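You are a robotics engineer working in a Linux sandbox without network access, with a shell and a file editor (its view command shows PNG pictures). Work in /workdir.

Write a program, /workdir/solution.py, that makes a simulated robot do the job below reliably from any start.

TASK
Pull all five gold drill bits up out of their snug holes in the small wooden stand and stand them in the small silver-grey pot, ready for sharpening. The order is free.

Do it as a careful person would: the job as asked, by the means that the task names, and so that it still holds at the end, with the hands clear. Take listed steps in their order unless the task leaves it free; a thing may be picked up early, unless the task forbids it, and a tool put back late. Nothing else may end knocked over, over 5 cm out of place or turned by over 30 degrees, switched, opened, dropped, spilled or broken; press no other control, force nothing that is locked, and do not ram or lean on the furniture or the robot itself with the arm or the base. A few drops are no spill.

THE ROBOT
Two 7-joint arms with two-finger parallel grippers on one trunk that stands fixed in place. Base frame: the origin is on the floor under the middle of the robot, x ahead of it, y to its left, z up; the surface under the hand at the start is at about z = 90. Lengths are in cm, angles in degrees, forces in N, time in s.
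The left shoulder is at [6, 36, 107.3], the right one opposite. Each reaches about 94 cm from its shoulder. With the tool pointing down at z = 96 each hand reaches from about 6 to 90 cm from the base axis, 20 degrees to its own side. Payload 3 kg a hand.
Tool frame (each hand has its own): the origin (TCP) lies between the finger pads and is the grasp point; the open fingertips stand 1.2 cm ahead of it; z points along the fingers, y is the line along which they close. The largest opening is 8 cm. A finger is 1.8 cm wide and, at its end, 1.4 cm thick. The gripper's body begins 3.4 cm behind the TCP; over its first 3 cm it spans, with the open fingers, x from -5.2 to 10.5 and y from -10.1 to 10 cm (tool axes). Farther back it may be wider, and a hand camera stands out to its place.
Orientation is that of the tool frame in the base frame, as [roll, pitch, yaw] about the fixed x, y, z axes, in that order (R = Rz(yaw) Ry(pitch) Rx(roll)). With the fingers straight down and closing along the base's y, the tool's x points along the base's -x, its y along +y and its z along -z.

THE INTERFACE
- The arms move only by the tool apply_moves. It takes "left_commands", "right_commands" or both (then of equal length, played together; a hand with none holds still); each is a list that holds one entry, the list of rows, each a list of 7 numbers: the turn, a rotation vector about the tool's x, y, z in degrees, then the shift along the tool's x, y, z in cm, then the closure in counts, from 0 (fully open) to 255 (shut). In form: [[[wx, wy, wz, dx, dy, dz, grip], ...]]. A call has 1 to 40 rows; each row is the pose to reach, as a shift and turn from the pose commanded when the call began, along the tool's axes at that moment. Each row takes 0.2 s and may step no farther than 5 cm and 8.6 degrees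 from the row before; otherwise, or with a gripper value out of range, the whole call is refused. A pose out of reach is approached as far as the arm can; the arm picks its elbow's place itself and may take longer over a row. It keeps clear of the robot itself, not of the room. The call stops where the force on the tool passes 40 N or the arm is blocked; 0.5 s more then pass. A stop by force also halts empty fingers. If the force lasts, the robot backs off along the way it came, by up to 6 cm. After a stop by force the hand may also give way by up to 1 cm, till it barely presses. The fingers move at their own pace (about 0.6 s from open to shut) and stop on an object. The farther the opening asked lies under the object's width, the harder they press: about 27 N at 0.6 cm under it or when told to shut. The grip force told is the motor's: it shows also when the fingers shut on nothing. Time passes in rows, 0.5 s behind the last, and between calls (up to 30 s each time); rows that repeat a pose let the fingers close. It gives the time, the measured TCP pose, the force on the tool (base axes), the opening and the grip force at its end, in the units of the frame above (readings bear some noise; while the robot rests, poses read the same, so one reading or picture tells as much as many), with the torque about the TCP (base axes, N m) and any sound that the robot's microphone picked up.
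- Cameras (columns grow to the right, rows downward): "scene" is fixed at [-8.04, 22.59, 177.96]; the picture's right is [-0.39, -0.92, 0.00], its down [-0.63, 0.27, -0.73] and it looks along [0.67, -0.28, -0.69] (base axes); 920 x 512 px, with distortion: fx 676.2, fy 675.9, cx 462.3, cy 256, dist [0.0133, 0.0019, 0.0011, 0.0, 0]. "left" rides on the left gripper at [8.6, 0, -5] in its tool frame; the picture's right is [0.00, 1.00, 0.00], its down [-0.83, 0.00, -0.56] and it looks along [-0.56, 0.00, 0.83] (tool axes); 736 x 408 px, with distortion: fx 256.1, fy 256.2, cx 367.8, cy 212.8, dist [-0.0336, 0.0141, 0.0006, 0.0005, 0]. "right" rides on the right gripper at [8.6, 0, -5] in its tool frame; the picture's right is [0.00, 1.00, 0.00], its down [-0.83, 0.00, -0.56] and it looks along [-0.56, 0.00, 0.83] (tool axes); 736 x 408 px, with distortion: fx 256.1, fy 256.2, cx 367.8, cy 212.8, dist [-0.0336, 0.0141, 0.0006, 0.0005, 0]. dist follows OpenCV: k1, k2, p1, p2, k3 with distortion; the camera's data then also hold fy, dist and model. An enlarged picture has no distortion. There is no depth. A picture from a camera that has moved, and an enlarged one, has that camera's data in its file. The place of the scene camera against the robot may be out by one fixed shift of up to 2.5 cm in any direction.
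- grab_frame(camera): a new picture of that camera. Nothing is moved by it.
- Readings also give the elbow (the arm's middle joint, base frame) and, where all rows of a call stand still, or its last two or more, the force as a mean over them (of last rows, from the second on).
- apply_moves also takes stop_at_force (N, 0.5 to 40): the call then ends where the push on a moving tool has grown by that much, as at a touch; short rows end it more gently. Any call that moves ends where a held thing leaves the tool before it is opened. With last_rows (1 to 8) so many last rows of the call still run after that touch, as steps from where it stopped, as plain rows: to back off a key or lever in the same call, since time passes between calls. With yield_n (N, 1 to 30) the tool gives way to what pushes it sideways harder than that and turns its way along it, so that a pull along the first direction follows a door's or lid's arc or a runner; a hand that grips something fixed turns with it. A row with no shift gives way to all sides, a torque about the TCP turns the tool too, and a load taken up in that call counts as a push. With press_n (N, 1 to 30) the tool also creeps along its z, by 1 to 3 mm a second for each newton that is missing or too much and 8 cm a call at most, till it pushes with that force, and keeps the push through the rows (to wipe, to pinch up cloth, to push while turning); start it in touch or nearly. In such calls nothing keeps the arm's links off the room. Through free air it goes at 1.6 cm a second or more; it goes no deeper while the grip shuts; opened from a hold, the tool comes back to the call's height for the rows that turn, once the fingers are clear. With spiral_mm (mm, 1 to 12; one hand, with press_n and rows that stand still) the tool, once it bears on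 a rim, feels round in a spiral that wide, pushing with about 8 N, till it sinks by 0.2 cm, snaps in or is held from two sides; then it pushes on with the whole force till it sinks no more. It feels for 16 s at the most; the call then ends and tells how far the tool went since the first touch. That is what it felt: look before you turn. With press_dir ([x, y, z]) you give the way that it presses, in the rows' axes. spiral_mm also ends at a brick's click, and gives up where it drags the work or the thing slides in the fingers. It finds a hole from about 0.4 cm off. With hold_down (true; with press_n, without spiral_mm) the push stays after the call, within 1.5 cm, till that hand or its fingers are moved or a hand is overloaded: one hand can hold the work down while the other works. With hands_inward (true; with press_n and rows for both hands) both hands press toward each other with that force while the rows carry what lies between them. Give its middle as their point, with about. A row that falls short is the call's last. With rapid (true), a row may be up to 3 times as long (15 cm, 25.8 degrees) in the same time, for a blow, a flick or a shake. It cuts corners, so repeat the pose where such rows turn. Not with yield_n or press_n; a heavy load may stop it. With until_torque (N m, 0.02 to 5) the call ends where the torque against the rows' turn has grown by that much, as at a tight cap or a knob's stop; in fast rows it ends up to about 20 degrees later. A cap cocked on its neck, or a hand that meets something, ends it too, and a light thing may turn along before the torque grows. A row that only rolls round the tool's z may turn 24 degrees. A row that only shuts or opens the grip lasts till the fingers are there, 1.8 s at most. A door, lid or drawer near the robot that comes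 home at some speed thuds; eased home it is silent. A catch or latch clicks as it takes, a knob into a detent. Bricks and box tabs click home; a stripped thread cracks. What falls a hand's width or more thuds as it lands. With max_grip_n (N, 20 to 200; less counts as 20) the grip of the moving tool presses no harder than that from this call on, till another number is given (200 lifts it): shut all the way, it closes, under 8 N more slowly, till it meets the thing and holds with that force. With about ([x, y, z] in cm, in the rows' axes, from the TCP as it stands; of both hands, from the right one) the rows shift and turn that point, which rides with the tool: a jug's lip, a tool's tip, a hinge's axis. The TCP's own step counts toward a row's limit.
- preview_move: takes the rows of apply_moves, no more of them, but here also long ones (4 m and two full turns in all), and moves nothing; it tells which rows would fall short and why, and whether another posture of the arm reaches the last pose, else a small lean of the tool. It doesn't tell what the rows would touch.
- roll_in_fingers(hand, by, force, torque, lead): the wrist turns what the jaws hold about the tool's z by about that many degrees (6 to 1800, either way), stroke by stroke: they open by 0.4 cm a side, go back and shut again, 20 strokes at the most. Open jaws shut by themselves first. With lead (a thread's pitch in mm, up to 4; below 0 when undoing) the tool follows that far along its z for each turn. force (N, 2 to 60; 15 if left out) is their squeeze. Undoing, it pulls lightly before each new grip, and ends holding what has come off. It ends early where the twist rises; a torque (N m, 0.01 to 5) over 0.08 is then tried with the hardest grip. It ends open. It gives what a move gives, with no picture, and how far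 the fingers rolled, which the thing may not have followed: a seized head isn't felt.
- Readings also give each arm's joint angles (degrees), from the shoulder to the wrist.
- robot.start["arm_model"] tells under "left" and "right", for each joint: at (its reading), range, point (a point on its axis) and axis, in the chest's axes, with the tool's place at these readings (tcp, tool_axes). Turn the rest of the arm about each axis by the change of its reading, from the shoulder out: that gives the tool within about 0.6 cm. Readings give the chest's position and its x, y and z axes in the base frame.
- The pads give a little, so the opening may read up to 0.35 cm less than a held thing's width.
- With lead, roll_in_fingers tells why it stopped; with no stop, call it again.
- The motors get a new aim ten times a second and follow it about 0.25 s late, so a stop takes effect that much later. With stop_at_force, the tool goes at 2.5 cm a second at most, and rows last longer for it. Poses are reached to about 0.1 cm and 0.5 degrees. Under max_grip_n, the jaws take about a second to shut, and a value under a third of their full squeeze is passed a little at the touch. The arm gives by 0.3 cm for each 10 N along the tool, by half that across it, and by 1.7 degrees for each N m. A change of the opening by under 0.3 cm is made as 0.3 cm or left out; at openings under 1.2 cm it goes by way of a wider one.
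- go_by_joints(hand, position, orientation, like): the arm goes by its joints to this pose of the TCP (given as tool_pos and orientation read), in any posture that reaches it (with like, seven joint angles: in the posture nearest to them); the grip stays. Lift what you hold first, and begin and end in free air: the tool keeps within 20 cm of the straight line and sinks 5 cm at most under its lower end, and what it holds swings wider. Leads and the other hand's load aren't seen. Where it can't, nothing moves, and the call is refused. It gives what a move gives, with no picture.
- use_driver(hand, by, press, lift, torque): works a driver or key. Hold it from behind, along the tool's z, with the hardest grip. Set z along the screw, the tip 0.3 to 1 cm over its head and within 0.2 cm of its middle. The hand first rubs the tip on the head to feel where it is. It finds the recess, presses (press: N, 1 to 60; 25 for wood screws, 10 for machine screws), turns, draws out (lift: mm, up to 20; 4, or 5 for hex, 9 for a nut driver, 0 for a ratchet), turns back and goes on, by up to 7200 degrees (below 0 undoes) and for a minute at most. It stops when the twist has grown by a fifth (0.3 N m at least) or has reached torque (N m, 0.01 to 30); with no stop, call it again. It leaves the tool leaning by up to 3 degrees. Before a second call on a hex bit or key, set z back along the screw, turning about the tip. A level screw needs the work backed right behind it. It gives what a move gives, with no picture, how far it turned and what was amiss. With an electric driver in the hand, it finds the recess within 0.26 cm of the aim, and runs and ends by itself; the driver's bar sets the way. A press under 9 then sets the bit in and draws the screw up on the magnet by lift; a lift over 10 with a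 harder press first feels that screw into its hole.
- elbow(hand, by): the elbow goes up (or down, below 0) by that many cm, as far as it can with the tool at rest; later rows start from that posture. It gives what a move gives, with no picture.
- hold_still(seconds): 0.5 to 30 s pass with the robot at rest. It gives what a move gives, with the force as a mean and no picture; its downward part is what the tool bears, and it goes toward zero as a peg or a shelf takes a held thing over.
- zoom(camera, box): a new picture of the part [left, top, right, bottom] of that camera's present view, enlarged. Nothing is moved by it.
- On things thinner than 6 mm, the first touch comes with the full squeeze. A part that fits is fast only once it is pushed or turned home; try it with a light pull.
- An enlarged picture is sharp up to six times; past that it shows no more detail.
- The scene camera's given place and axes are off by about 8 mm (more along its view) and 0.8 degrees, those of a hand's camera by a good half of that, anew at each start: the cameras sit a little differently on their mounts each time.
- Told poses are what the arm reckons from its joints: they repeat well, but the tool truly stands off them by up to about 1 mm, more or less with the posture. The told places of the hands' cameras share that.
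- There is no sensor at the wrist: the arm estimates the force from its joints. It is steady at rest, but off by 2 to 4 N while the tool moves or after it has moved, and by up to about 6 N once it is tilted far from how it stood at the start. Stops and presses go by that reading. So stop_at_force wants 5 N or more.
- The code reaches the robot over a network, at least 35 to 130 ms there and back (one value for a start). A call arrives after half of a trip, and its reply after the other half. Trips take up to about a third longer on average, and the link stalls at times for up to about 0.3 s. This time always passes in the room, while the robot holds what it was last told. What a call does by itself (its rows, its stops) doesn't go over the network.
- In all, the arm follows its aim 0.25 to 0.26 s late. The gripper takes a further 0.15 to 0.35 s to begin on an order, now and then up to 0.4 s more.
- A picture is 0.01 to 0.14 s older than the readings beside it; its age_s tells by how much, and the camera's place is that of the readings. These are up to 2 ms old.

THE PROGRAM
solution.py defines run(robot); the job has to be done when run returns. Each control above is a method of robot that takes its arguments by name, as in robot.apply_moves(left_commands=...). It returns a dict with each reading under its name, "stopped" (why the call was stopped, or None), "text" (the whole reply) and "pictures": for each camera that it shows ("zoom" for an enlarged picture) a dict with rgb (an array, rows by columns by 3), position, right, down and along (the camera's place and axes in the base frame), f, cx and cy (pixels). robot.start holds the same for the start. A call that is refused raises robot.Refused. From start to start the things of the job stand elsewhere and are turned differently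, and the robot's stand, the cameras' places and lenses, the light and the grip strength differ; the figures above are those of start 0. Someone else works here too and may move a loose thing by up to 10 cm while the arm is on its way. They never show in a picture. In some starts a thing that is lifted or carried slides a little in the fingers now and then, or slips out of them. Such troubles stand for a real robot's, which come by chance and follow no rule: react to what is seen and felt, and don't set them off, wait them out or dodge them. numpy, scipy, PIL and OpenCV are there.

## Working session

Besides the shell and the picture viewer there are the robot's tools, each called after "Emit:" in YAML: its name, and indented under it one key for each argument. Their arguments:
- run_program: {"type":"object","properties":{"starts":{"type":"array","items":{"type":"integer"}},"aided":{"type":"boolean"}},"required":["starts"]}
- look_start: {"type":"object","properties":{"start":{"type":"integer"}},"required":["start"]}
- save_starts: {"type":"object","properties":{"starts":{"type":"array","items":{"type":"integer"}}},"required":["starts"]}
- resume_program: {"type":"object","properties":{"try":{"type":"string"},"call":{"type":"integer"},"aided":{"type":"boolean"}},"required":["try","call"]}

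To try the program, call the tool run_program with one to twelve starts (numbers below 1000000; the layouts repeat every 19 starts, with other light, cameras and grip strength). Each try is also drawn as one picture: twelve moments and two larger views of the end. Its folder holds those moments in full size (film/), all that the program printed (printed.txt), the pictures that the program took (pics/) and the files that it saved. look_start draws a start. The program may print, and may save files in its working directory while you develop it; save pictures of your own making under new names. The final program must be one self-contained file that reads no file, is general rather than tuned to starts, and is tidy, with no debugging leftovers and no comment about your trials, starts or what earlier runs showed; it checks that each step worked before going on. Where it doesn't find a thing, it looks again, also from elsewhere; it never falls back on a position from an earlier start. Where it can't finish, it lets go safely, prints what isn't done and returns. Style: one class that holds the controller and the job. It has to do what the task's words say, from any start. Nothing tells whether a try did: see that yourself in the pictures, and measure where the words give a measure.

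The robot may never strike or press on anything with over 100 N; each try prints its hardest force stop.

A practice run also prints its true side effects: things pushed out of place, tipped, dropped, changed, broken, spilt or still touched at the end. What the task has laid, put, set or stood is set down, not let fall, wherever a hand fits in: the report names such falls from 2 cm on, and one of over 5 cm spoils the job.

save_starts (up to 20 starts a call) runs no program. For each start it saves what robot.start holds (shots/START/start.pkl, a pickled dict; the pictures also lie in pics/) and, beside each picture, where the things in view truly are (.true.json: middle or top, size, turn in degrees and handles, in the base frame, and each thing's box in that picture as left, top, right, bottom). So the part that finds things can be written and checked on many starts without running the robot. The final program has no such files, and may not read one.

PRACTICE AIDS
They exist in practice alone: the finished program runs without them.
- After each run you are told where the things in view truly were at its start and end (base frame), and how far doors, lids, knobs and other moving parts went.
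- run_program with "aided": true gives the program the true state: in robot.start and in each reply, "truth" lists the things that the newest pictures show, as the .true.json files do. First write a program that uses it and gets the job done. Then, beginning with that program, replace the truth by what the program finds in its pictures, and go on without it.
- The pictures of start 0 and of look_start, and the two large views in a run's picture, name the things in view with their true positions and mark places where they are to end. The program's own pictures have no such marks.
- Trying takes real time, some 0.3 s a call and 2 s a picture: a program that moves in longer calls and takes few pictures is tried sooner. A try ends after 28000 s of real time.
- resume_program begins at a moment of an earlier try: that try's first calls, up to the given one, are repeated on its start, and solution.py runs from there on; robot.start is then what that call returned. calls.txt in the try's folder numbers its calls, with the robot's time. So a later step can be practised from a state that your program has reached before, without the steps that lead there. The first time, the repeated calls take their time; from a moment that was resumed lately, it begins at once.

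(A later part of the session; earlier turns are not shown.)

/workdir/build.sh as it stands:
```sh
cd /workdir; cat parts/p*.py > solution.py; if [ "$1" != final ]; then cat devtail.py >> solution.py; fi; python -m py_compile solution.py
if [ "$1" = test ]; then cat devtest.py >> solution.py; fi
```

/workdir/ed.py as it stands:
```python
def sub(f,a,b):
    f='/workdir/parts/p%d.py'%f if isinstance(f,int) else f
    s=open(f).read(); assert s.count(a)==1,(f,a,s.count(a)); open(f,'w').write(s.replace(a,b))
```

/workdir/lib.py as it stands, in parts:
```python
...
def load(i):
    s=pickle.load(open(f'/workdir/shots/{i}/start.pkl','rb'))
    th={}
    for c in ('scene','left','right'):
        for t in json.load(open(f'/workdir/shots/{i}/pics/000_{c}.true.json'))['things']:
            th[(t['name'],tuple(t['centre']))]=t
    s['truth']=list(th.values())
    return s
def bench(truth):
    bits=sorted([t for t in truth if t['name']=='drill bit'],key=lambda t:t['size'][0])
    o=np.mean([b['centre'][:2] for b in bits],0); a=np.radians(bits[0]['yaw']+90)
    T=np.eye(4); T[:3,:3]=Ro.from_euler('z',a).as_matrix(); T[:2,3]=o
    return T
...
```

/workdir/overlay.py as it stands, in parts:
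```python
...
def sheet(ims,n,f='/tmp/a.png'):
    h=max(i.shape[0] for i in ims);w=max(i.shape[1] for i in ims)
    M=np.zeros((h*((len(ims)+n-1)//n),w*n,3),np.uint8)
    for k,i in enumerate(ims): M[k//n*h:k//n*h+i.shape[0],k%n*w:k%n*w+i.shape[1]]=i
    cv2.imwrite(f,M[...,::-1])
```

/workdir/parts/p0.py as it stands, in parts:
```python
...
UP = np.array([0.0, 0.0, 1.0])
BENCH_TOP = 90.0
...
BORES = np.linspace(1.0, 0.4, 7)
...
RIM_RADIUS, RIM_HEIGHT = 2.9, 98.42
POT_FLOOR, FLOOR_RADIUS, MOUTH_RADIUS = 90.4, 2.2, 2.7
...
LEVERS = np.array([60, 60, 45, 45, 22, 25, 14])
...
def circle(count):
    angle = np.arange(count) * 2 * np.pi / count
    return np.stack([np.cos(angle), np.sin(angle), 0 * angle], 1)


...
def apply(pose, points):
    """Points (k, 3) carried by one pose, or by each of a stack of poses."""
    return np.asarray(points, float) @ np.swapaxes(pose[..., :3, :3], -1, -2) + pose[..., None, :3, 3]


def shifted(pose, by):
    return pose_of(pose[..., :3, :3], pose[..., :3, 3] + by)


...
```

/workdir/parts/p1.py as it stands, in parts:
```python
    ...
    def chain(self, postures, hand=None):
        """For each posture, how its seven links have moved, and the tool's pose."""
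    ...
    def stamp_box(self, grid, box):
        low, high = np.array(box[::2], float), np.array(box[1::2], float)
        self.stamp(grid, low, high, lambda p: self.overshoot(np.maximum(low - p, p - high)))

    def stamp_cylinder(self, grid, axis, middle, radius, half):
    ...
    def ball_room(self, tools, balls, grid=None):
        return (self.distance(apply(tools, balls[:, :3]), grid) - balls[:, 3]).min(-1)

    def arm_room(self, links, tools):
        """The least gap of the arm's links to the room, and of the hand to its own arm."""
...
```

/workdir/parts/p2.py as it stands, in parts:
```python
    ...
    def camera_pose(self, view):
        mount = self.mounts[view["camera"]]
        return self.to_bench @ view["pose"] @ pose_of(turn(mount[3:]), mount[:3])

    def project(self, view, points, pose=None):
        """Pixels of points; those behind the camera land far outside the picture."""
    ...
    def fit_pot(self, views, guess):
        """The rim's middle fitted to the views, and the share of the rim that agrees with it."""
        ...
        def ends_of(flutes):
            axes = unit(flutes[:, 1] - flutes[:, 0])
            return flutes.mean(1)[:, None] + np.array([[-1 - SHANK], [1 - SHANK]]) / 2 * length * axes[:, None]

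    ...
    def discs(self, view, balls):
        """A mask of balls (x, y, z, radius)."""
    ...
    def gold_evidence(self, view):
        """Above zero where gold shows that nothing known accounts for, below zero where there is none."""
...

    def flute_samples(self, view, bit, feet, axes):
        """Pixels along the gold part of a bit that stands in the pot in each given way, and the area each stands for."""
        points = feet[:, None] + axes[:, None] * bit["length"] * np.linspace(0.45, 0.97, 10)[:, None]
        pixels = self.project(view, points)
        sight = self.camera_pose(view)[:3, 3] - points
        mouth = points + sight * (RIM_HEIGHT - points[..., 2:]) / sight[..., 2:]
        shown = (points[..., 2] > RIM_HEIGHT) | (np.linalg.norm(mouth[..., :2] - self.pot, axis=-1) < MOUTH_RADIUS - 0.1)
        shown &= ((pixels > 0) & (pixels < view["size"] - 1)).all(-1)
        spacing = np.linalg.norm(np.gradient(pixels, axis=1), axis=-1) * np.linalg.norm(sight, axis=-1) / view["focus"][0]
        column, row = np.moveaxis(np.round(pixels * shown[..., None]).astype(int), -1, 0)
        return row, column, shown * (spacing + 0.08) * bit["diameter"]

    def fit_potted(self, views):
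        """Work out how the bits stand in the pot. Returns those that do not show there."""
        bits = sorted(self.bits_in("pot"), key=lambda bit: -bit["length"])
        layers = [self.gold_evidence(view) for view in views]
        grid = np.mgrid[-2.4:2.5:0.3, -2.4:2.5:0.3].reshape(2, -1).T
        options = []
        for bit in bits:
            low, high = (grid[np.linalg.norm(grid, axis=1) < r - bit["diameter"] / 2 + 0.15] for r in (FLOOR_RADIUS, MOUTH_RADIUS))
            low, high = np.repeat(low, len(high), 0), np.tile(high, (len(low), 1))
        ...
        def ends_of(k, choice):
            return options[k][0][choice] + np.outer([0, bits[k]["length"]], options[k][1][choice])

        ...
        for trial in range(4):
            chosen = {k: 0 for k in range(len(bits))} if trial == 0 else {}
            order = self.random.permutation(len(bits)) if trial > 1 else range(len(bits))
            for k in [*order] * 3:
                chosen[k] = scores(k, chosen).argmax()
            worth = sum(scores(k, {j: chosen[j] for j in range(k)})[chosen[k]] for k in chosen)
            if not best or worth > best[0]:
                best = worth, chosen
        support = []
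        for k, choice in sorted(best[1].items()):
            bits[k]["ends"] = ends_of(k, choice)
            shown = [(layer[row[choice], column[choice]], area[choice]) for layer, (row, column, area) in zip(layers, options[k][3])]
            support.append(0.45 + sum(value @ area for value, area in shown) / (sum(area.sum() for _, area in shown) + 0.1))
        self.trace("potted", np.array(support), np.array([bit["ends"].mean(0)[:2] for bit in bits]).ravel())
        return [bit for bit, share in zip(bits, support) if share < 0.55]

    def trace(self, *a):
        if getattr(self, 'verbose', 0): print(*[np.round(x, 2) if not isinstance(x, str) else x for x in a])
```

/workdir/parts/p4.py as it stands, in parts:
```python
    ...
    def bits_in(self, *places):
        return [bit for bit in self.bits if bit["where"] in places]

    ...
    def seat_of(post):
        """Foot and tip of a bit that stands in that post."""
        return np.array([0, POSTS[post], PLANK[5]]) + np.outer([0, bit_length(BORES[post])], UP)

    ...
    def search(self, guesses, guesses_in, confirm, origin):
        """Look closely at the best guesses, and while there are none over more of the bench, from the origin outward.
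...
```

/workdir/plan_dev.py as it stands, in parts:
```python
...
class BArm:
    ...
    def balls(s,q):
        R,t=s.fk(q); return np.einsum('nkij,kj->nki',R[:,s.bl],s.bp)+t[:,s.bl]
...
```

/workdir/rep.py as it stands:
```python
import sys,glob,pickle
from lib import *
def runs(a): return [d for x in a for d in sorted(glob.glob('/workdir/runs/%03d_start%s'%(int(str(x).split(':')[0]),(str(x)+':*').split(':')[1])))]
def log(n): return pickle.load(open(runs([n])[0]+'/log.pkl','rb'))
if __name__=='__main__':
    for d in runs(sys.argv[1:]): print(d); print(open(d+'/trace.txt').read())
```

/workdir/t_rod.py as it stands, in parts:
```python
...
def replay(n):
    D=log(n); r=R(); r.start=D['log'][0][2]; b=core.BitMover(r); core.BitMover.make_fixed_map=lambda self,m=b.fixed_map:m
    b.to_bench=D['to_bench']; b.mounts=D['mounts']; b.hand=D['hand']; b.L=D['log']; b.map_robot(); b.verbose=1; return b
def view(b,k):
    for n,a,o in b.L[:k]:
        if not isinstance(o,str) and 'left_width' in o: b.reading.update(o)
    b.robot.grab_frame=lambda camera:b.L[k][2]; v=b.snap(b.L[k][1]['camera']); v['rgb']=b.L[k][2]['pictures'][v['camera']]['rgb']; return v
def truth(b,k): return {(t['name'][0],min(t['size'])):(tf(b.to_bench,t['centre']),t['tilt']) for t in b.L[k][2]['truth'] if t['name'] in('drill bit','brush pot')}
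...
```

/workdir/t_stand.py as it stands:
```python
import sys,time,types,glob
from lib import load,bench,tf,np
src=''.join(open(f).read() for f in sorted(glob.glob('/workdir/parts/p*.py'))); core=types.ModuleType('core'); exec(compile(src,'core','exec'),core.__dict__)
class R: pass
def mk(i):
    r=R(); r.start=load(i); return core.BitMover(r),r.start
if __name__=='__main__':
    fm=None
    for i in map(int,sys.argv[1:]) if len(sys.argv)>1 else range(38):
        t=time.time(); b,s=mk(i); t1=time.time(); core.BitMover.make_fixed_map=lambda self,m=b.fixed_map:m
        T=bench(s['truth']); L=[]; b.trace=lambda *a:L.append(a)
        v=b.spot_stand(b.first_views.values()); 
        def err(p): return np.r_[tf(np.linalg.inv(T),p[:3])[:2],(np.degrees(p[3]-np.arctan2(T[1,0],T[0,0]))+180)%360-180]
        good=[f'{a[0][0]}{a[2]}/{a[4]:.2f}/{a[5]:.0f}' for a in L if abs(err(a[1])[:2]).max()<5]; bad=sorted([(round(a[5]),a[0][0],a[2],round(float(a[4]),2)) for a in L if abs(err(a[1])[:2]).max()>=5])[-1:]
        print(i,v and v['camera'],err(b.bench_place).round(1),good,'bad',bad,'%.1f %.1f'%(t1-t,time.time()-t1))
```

```bash
cd /workdir && cp -r parts parts_old4 && python - <<'E'
from ed import sub
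sub(0,"""# What is built in round the stand. Boxes are (x0, x1, y0, y1, z0, z1).
FIXED_BOXES = [
    (-52, 19, -130, 130, 60, BENCH_TOP), (19, 40, -130, 130, 60, 200),       # bench, wall""",
"""# What is built in round the stand. Boxes are (x0, x1, y0, y1, z0, z1).
BENCH = (-52, 19, -130, 130, 60, BENCH_TOP)
FIXED_BOXES = [
    BENCH, (19, 40, -130, 130, 60, 200),                                     # bench, wall""")
sub(1,"""        if self.pot is not None:
            self.stamp_cylinder(self.map, 2, np.r_[self.pot, 94.25], 3.0, 4.25)
""","""        if self.pot is None:
            self.map_pot_anywhere()
        else:
            self.stamp_cylinder(self.map, 2, np.r_[self.pot, 94.25], 3.0, 4.25)
""")
sub(1,"""    def distance(self, points, grid=None):""","""    def pot_top(self):
        return max([RIM_HEIGHT] + [bit["ends"][:, 2].max() for bit in self.bits_in("pot")])

    def map_pot_anywhere(self):
        \"\"\"While the pot's place is in doubt, keep the whole bench free up to its height.\"\"\"
        self.stamp_box(self.map, (*BENCH[:5], self.pot_top()))

    def distance(self, points, grid=None):""")
sub(1,"""    def room(self, postures, balls):
        links, tools = self.chain(postures)
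        return np.minimum(self.arm_room(links, tools), self.ball_room(tools, balls))
""","""    def room_and_height(self, postures, balls):
        \"\"\"For each posture the least gap of arm and hand, and the height of the hand's lowest point.\"\"\"
        links, tools = self.chain(postures)
        return np.minimum(self.arm_room(links, tools), self.ball_room(tools, balls)), self.lowest(tools, balls)

    @staticmethod
    def lowest(tools, balls):
        return (apply(tools, balls[:, :3])[..., 2] - balls[:, 3]).min(-1)
""")
sub(3,'''        """Postures that lead to the goal with room to spare, from a lazily checked roadmap of random and earlier ones."""''',
'''        """Postures that lead to the goal with room to spare and without dipping toward the bench.

        They come from a lazily checked roadmap of random and earlier ones.
        """''')
sub(3,"""        end_room = np.minimum(self.room(ends, balls), margin)

        def spare(postures):
            wanted = (end_room - 0.3 + 0.12 * cdist(postures * LEVERS, ends * LEVERS)).min(1)
            return self.room(postures, balls) - np.minimum(wanted, margin)
""","""        end_room, end_height = self.room_and_height(ends, balls)
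        floor = min(end_height.min() - 2, CLEAR_HEIGHT)

        def spare(postures):
            wanted = (np.minimum(end_room, margin) - 0.3 + 0.12 * cdist(postures * LEVERS, ends * LEVERS)).min(1)
            room, height = self.room_and_height(postures, balls)
            return np.minimum(room - np.minimum(wanted, margin), height - floor)
""")
sub(0,"""LAST_STRETCH = 1.0 ""","""CLEAR_HEIGHT = 105  # no loose thing on the bench reaches up to here
LAST_STRETCH = 1.0 """)
sub(4,"""        entry = max([RIM_HEIGHT] + [other["ends"][:, 2].max() for other in others]) + 2.5
""","""        entry = self.pot_top() + 2.5
""")
sub(4,"""            lowest = (apply(ends, balls[:12, :3])[..., 2] - balls[:12, 3]).min(1, keepdims=True)
            ends = shifted(ends, (BENCH_TOP + LAST_STRETCH - lowest) * UP)
""","""            ends = shifted(ends, np.outer(BENCH_TOP + LAST_STRETCH - self.lowest(ends, balls[:12]), UP))
""")
sub(4,"""        known = self.pot is not None
""","""        known = self.pot is not None
        self.map_pot_anywhere()
""")
E
grep -n "self.room(" parts/*.py; cat t_rod.py t_pot.py t_count.py | head -120
```

```text
from t_stand import *
from rep import log
from overlay import sheet,cv2
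def replay(n):
    D=log(n); r=R(); r.start=D['log'][0][2]; b=core.BitMover(r); core.BitMover.make_fixed_map=lambda self,m=b.fixed_map:m
    b.to_bench=D['to_bench']; b.mounts=D['mounts']; b.hand=D['hand']; b.L=D['log']; b.map_robot(); b.verbose=1; return b
def view(b,k):
    for n,a,o in b.L[:k]:
        if not isinstance(o,str) and 'left_width' in o: b.reading.update(o)
    b.robot.grab_frame=lambda camera:b.L[k][2]; v=b.snap(b.L[k][1]['camera']); v['rgb']=b.L[k][2]['pictures'][v['camera']]['rgb']; return v
def truth(b,k): return {(t['name'][0],min(t['size'])):(tf(b.to_bench,t['centre']),t['tilt']) for t in b.L[k][2]['truth'] if t['name'] in('drill bit','brush pot')}
def show(b,v,at,s=2,h=75):
    im=cv2.resize(v['rgb'],None,fx=s,fy=s,interpolation=cv2.INTER_CUBIC)
    for bit in b.bits:
        if bit['ends'] is not None and bit['where']!='stand': p=np.int32((b.project(v,bit['ends'])+.5)*s); cv2.line(im,tuple(p[0]),tuple(p[1]),(0,255,0),1)
    c=np.int32(b.project(v,np.array([at]))[0]*s).clip(h*s,None); return im[c[1]-h*s:c[1]+h*s,c[0]-h*s:c[0]+h*s]
if __name__=='__main__':
    ims=[]
    for n,k1,k2,ds in(('9:7',76,85,(.6,.7,.8,.9)),('9:3',68,82,(.6,.7,.8)),('9:10',88,100,(.6,.7,.8,.9))):
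        b=replay(n); T=truth(b,k1); b.pot=[p[:2] for k,(p,t) in T.items() if k[0]=='b'][0]
        b.bits=[dict(diameter=d,length=core.bit_length(d),where='pot',ends=np.array([np.r_[b.pot,90.4],np.r_[b.pot,100]])) for d in ds]
        v1=view(b,k1); k2=max(k for k in range(k2+1) if b.L[k][0]=='grab_frame'); b.held=dict(in_hand=np.array([[0,0,12.],[0,0,-1]])); v2=view(b,k2)
        b.pot,sh=b.fit_pot([v1,v2],b.pot); t=time.time(); b.fit_potted([v1,v2]); print(sh,[(T['d',d][0][:2].round(1).tolist(),T['d',d][1]) for d in ds[::-1]],time.time()-t)
        ims+=[show(b,v,np.r_[b.pot,98],h=55) for v in(v1,v2)]
    sheet(ims,6)
from t_stand import *
for i in range(38):
    b,s=mk(i); core.BitMover.make_fixed_map=lambda self,m=b.fixed_map:m
    T=bench(s['truth']); b.to_bench=np.linalg.inv(T)
    pot=[tf(b.to_bench,t['centre'])[:2] for t in s['truth'] if 'pot' in t['name']] or [tf(np.linalg.inv(bench(load(i%19+19*(i<19))['truth'])),t['centre'])[:2] for t in load(i%19+19*(i<19))['truth'] if 'pot' in t['name']]
    pot=pot[0]; out=[];bad=(0,)
    t=time.time()
    for v in b.first_views.values():
        for sc,g in b.pot_guesses(v):
            g2,sh=b.fit_pot([v],g)
            if np.linalg.norm(g-pot)<(4.5 if v['camera']=='scene' else 1.8): out.append(f"{v['camera'][0]}{sc:.2f}/{sh[0]:.2f}")
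            else: bad=max(bad,(round(float(sc),2),round(float(sh[0]),2),v['camera'][0],tuple(g.round().astype(int).tolist())))
    print(i,out,bad,'%.1f'%(time.time()-t))
from t_rod import *
from rep import runs
import re,multiprocessing as mp
def one(d):
    m=re.search(r'(\d+)_start(\d+)',d); n=f'{int(m[1])}:{m[2]}'; b=replay(n); out=[]; got=[]; b.trace=lambda *a:got.append(a)
    for line in open(d+'/trace.txt'):
        w=line.split()
        if w[2:3]!=['potted']: continue
        k=int(w[0]); ks=[j for j in range(k+1) if b.L[j][0]=='grab_frame'][-2:]; T={}
        for j in ks: T.update(truth(b,j))
        P=[p[:2] for kk,(p,_) in T.items() if kk[0]=='b']
        if not P: continue
        b.bits=[]; V=[view(b,j) for j in ks]; b.pot=b.fit_pot(V,P[0])[0]
        ds={kk[1]:p for kk,(p,_) in T.items() if kk[0]=='d' and np.linalg.norm(p[:2]-b.pot)<3 and p[2]>94}
        def mk(dd,p): return dict(diameter=dd,length=5.5+8*dd,where='pot',ends=np.array([np.r_[p[:2],90.4],np.r_[p[:2],95.9+8*dd]]))
        rest=[x for x in (.6,.7,.8,.9,1.) if x not in ds]; r=[]
        for extra in ([],rest[:1]):
            b.bits=[mk(dd,p) for dd,p in ds.items()]+[mk(x,b.pot) for x in extra]
            if not b.bits: r.append((9,9)); continue
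            b.fit_potted(V); r.append((got[-1][1].min(),got[-1][2].min()))
        out.append((n,k,len(ds),*r[0],*(r[1] if rest else (np.nan,np.nan))))
    return out
if __name__=='__main__':
    R=sum(mp.Pool(8).map(one,runs(sys.argv[1:])),[]); import pickle; pickle.dump(R,open('/tmp/count.pkl','wb'))
    A=np.array([r[2:] for r in R])
    for c in range(1,6):
        a=A[A[:,0]==c]
        if len(a): print(c,len(a),'real sup',np.percentile(a[:,1],[0,10,50]).round(2),'own',np.percentile(a[:,2],[0,5,10,25,50]).round(2),'| phantom sup',np.percentile(a[:,3],[10,50,100]).round(2),'own',np.percentile(a[:,4],[50,75,90,95,100]).round(2))
```

```bash
cd /workdir && sh build.sh && cat t_stand.py | head -20 && cat > t_count2.py <<'E'
from t_rod import *
from rep import runs
import re,multiprocessing as mp,pickle
def one(d):
    m=re.search(r'(\d+)_start(\d+)',d); n=f'{int(m[1])}:{m[2]}'; b=replay(n); out=[]; got=[]; b.trace=lambda *a:got.append(a)
    for line in open(d+'/trace.txt'):
        w=line.split()
        if w[2:3]!=['potted']: continue
        k=int(w[0]); ks=[j for j in range(k+1) if b.L[j][0]=='grab_frame'][-2:]; T={}
        for j in ks: T.update(truth(b,j))
        P=[p[:2] for kk,(p,_) in T.items() if kk[0]=='b']
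        if not P: continue
        b.bits=[]; V=[view(b,j) for j in ks]; b.pot=b.fit_pot(V,P[0])[0]
        ds={kk[1]:p for kk,(p,_) in T.items() if kk[0]=='d' and np.linalg.norm(p[:2]-b.pot)<3 and p[2]>94}
        def mk(dd,p): return dict(diameter=dd,length=5.5+8*dd,where='pot',ends=np.array([np.r_[p[:2],90.4],np.r_[p[:2],95.9+8*dd]]))
        rest=[x for x in (.6,.7,.8,.9,1.) if x not in ds]; r=[]
        for extra in ([],rest[:1]):
            b.bits=[mk(dd,p) for dd,p in ds.items()]+[mk(x,b.pot) for x in extra]
            if not b.bits: r.append((9,9)); continue
            b.fit_potted(V); r.append((got[-1][1].min(),max([np.linalg.norm(x['ends'].mean(0)[:2]-ds[x['diameter']][:2]) for x in b.bits if x['diameter'] in ds]+[0])))
        out.append((n,k,len(ds),*r[0],*(r[1] if rest else (np.nan,np.nan))))
    return out
if __name__=='__main__':
    R=sum(mp.Pool(2).map(one,runs(sys.argv[1:])),[]); pickle.dump(R,open('/tmp/count.pkl','wb'))
    A=np.array([r[2:] for r in R])
    for c in range(1,6):
        a=A[A[:,0]==c]
        if len(a): print(c,len(a),'real sup',np.percentile(a[:,1],[0,10,25,50]).round(2),'err',np.percentile(a[:,2],[50,75,90,100]).round(2),'| phantom sup',np.percentile(a[:,3],[10,50,75,90,100]).round(2))
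E
time python t_count2.py 30 31
```

```text
import sys,time,types,glob
from lib import load,bench,tf,np
src=''.join(open(f).read() for f in sorted(glob.glob('/workdir/parts/p*.py'))); core=types.ModuleType('core'); exec(compile(src,'core','exec'),core.__dict__)
class R: pass
def mk(i):
    r=R(); r.start=load(i); return core.BitMover(r),r.start
if __name__=='__main__':
    fm=None
    for i in map(int,sys.argv[1:]) if len(sys.argv)>1 else range(38):
        t=time.time(); b,s=mk(i); t1=time.time(); core.BitMover.make_fixed_map=lambda self,m=b.fixed_map:m
        T=bench(s['truth']); L=[]; b.trace=lambda *a:L.append(a)
        v=b.spot_stand(b.first_views.values()); 
        def err(p): return np.r_[tf(np.linalg.inv(T),p[:3])[:2],(np.degrees(p[3]-np.arctan2(T[1,0],T[0,0]))+180)%360-180]
        good=[f'{a[0][0]}{a[2]}/{a[4]:.2f}/{a[5]:.0f}' for a in L if abs(err(a[1])[:2]).max()<5]; bad=sorted([(round(a[5]),a[0][0],a[2],round(float(a[4]),2)) for a in L if abs(err(a[1])[:2]).max()>=5])[-1:]
        print(i,v and v['camera'],err(b.bench_place).round(1),good,'bad',bad,'%.1f %.1f'%(t1-t,time.time()-t1))
1 14 real sup [0.59 0.64 0.68 0.81] err [0.   0.22 0.3  0.73] | phantom sup [0.58 0.68 0.78 0.83 0.87]
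2 16 real sup [0.62 0.66 0.72 0.81] err [0.   0.23 0.36 0.96] | phantom sup [0.63 0.71 0.78 0.82 0.87]
3 16 real sup [0.53 0.58 0.61 0.75] err [0.31 0.51 1.38 2.45] | phantom sup [0.56 0.7  0.8  0.83 0.86]
4 15 real sup [0.64 0.69 0.76 0.81] err [0.43 0.66 0.89 1.39] | phantom sup [0.65 0.78 0.81 0.84 0.87]
5 13 real sup [0.64 0.65 0.74 0.77] err [0.44 0.76 2.3  2.51] | phantom sup [nan nan nan nan nan]
real	1m49.141s
user	3m5.637s
sys	0m3.379s
```

```bash
cd /workdir && cat > mk_potset.py <<'E'
from t_rod import *
from rep import runs
import re,multiprocessing as mp,pickle
def one(d):
    m=re.search(r'(\d+)_start(\d+)',d); n=f'{int(m[1])}:{m[2]}'; b=replay(n); out=[]; b.trace=lambda *a:0
    lines=[l.split() for l in open(d+'/trace.txt')]; P=[int(w[0]) for w in lines if w[2:3]==['potted']]; G=[j for j in range(len(b.L)) if b.L[j][0]=='grab_frame']
    for k in P:
        g=[j for j in G if j<=k]
        if g[-2] in P: continue
        ks=g[-2:]; T={}
        for j in ks: T.update(truth(b,j))
        Q=[p[:2] for kk,(p,_) in T.items() if kk[0]=='b']
        if not Q: continue
        b.bits=[]; V=[view(b,j) for j in ks]; b.pot=b.fit_pot(V,Q[0])[0]
        ds={kk[1]:(p,t) for kk,(p,t) in T.items() if kk[0]=='d' and np.linalg.norm(p[:2]-b.pot)<3 and p[2]>94}
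        b.bits=[dict(diameter=core.BORES[i],where='stand',ends=b.seat_of(i)) for i in range(5) if round(core.BORES[i],1) not in ds]
        for v in V:
            v['ev']=b.gold_evidence(v).astype(np.float32); v['ownmask']=b.discs(v,v['own'])
            for key in('sees','wood','light'): v.pop(key)
        out.append(dict(n=n,k=k,V=V,pot=b.pot,ds=ds,to_bench=b.to_bench,mounts=b.mounts))
    return out
if __name__=='__main__':
    R=sum(mp.Pool(2).map(one,runs(sys.argv[1:])),[]); pickle.dump(R,open('/tmp/potset.pkl','wb')); print(len(R))
E
time python mk_potset.py 27 28 29 30 31; ls runs | tr '\n' ' '
```

```text
89
003_start0 004_start9 005_start12 006_start0 007_start0 008_start0 009_start1 009_start10 009_start2 009_start3 009_start4 009_start5 009_start6 009_start7 009_start8 009_start9 010_start11 010_start12 010_start13 010_start14 010_start15 010_start16 010_start17 010_start18 011_start11 012_start11 013_start12 013_start13 013_start14 013_start15 013_start16 013_start17 013_start18 013_start2 013_start8 014_start2 015_start13 016_start12 016_start14 016_start15 017_start13 017_start14 017_start15 017_start3 017_start8 018_start14 019_start14 019_start31 019_start33 019_start35 020_start19 020_start23 020_start26 020_start28 021_start19 021_start24 021_start26 021_start28 022_start39 022_start40 022_start42 022_start50 022_start51 022_start52 022_start53 022_start54 022_start55 022_start56 023_start51 023_start54 023_start69 023_start70 023_start71 023_start89 024_start41 024_start43 024_start48 024_start52 024_start53 024_start55 025_start43 025_start44 025_start45 025_start46 025_start47 025_start48 029_start43 029_start44 029_start46 029_start48 030_start109 030_start114 030_start126 030_start130 030_start134 030_start136 030_start144 030_start145 030_start148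 030_start156 031_start43 031_start45 031_start47 031_start49 
real	0m11.837s
user	0m17.468s
sys	0m3.451s
```

```bash
cd /workdir && python mk_potset.py 22 23 24 25 29 30 31 && cat > t_potset.py <<'E'
from t_stand import *
import pickle,multiprocessing as mp
D=pickle.load(open('/tmp/potset.pkl','rb'))
B,_=mk(0); B.gold_evidence=lambda v:v['ev']
def setup(c,extra,seed=0):
    b=B; b.to_bench,b.mounts,b.pot=c['to_bench'],c['mounts'],c['pot']; rng=np.random.default_rng(seed); b.random=rng
    def mkb(dd,p): return dict(diameter=dd,length=5.5+8*dd,where='pot',ends=np.array([np.r_[p[:2],90.4],np.r_[p[:2],95.9+8*dd]]))
    b.bits=[mkb(dd,p) for dd,(p,t) in c['ds'].items()]+[mkb(x,b.pot) for x in extra]; return b
def one(i):
    c=D[i]; ds=c['ds']; rest=[x for x in (.6,.7,.8,.9,1.) if x not in ds]; r=[]; got=[]; B.trace=lambda *a:got.append(a); t=time.time()
    for extra in ([],rest[:1]):
        if not extra and r or not(ds or extra): r+=[np.nan,np.nan]; continue
        b=setup(c,extra); b.fit_potted(c['V'])
        r+=[got[-1][1].min(),max([np.linalg.norm(x['ends'].mean(0)[:2]-ds[x['diameter']][0][:2]) for x in b.bits if x['diameter'] in ds]+[0])]
    return (i,len(ds),*r,time.time()-t)
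if __name__=='__main__':
    step=int(sys.argv[1]) if len(sys.argv)>1 else 1
    A=np.array(mp.Pool(2).map(one,range(0,len(D),step))); np.save('/tmp/potA.npy',A)
    for c in range(1,6):
        a=A[A[:,1]==c]
        if len(a): print(c,len(a),'real',np.percentile(a[:,2],[0,5,10,25,50]).round(2),'err',np.percentile(a[:,3],[50,75,90,100]).round(2),'| phantom',np.percentile(a[:,4],[25,50,75,90,95,100]).round(2),'t %.1f'%a[:,6].mean())
    print([(int(a[0]),round(a[2],2)) for a in A[np.argsort(A[:,2])[:10]]]); print([(int(a[0]),round(a[4],2)) for a in A[np.argsort(-A[:,4])[:10]]])
E
python - <<'E'
from ed import sub
sub(2,'''        support = []
        for k, choice in sorted(best[1].items()):
            bits[k]["ends"] = ends_of(k, choice)
            shown = [(layer[row[choice], column[choice]], area[choice]) for layer, (row, column, area) in zip(layers, options[k][3])]
            support.append(0.45 + sum(value @ area for value, area in shown) / (sum(area.sum() for _, area in shown) + 0.1))
''','''        for k, choice in best[1].items():
            bits[k]["ends"] = ends_of(k, choice)
        support = np.mean([self.own_gold(view, layer, bits) for view, layer in zip(views, layers)], 0)
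''')
sub(2,'''    def fit_potted(self, views):''','''    def own_gold(self, view, layer, bits):
        """For each bit in the pot, the share of its fluted part where gold shows that no other bit accounts for."""
        masks = []
        for bit in bits:
            flutes = np.linspace(0.55 * bit["ends"][0] + 0.45 * bit["ends"][1], bit["ends"][1], 40)
            flutes = flutes[self.shown_in_pot(view, flutes)]
            masks.append([self.discs(view, np.c_[flutes, np.full(len(flutes), share * bit["diameter"])]) for share in (0.3, 0.5)])
        cores, wholes = np.swapaxes(masks, 0, 1)
        gold = (layer > 0.02) & (wholes.sum(0) == 1)
        return (cores & gold).sum((1, 2)) / (cores.sum((1, 2)) + 50)

    def fit_potted(self, views):''')
sub(2,'''        sight = self.camera_pose(view)[:3, 3] - points
        mouth = points + sight * (RIM_HEIGHT - points[..., 2:]) / sight[..., 2:]
        shown = (points[..., 2] > RIM_HEIGHT) | (np.linalg.norm(mouth[..., :2] - self.pot, axis=-1) < MOUTH_RADIUS - 0.1)
        shown &= ((pixels > 0) & (pixels < view["size"] - 1)).all(-1)
''','''        sight = self.camera_pose(view)[:3, 3] - points
        shown = self.shown_in_pot(view, points) & ((pixels > 0) & (pixels < view["size"] - 1)).all(-1)
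''')
sub(2,'''    def flute_samples(self, view, bit, feet, axes):''','''    def shown_in_pot(self, view, points):
        """Which of these points in or over the pot are not hidden by its wall."""
        sight = self.camera_pose(view)[:3, 3] - points
        mouth = points + sight * (RIM_HEIGHT - points[..., 2:]) / sight[..., 2:]
        return (points[..., 2] > RIM_HEIGHT) | (np.linalg.norm(mouth[..., :2] - self.pot, axis=-1) < MOUTH_RADIUS - 0.1)

    def flute_samples(self, view, bit, feet, axes):''')
E
time python t_potset.py 2
```

```text
242
1 22 real [0.31 0.36 0.42 0.5  0.59] err [0.   0.19 0.34 0.92] | phantom [0.   0.   0.   0.01 0.01 0.21] t 0.8
2 28 real [0.21 0.29 0.39 0.45 0.55] err [0.   0.21 0.38 0.56] | phantom [0.   0.   0.   0.07 0.12 0.2 ] t 1.7
3 26 real [0.06 0.11 0.15 0.26 0.44] err [0.26 0.38 1.74 2.47] | phantom [0.   0.01 0.06 0.08 0.09 0.11] t 2.6
4 26 real [0.03 0.11 0.2  0.31 0.38] err [0.41 0.55 1.33 2.84] | phantom [0.   0.02 0.05 0.08 0.1  0.11] t 3.6
5 19 real [0.03 0.04 0.08 0.14 0.23] err [0.43 1.7  2.61 2.77] | phantom [nan nan nan nan nan nan] t 2.0
[(26, np.float64(0.03)), (36, np.float64(0.03)), (56, np.float64(0.04)), (34, np.float64(0.06)), (140, np.float64(0.09)), (174, np.float64(0.09)), (170, np.float64(0.1)), (186, np.float64(0.1)), (72, np.float64(0.11)), (76, np.float64(0.14))]
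[(10, np.float64(0.21)), (178, np.float64(0.2)), (80, np.float64(0.12)), (110, np.float64(0.11)), (8, np.float64(0.11)), (104, np.float64(0.11)), (18, np.float64(0.1)), (70, np.float64(0.09)), (122, np.float64(0.09)), (20, np.float64(0.09))]
real	2m19.015s
user	4m15.543s
sys	0m4.985s
```

```bash
cd /workdir && cat > t_potshow.py <<'E'
from t_potset import *
from overlay import sheet,cv2
ims=[]
for a in sys.argv[1:]:
    i=int(a.rstrip('p')); c=D[i]; rest=[x for x in (.6,.7,.8,.9,1.) if x not in c['ds']]; got=[]; B.trace=lambda *a:got.append(a)
    b=setup(c,rest[:1] if a[-1]=='p' else []); b.fit_potted(c['V']); print(a,c['n'],c['k'],got[-1][1].round(2),[t for p,t in c['ds'].values()])
    for v in c['V']:
        s,h=2,64; im=cv2.resize(v['rgb'],None,fx=s,fy=s,interpolation=cv2.INTER_CUBIC)
        for bit in b.bits: p=np.int32((b.project(v,np.linspace(*bit['ends'],21)[[9,20]])+.5)*s); cv2.line(im,tuple(p[0]),tuple(p[1]),(0,255,0),1)
        for p,t in c['ds'].values(): cv2.circle(im,tuple(np.int32((b.project(v,p[None])[0]+.5)*s)),2,(255,0,0),-1)
        im=cv2.copyMakeBorder(im,200,200,200,200,0); cc=np.int32(b.project(v,np.array([np.r_[b.pot,99]]))[0]*s)+200; im=im[cc[1]-h*s:cc[1]+h*s,cc[0]-h*s:cc[0]+h*s].copy(); cv2.putText(im,a,(5,15),0,.5,(0,255,0)); ims.append(im)
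sheet(ims,6)
E
python t_potshow.py 26 36 56 34 140 174 170 186 72 76 10p 178p
```

```text
26 22:51 150 [0.27 0.49 0.13 0.03] [25, 22, 21, 9]
36 22:53 155 [0.61 0.29 0.42 0.28 0.03] [9, 12, 27, 12, 20]
56 23:51 153 [0.31 0.31 0.29 0.04 0.05] [21, 21, 19, 14, 10]
34 22:53 100 [0.43 0.26 0.06] [22, 13, 16]
140 25:46 198 [0.75 0.8  0.74 0.53 0.09] [22, 0, 25, 26, 24]
174 30:109 88 [0.56 0.37 0.09] [0, 22, 22]
170 29:48 185 [0.1  0.38 0.59 0.52] [0, 0, 0, 0]
186 30:126 130 [0.32 0.54 0.48 0.33 0.1 ] [1, 24, 23, 23, 23]
72 23:70 132 [0.46 0.18 0.24 0.6  0.11] [21, 21, 26, 14, 15]
76 23:71 112 [0.46 0.36 0.21 0.14] [17, 0, 24, 20]
10p 22:42 79 [0.22 0.21] [18]
178p 30:114 50 [0.49 0.35 0.2 ] [0, 0]
```

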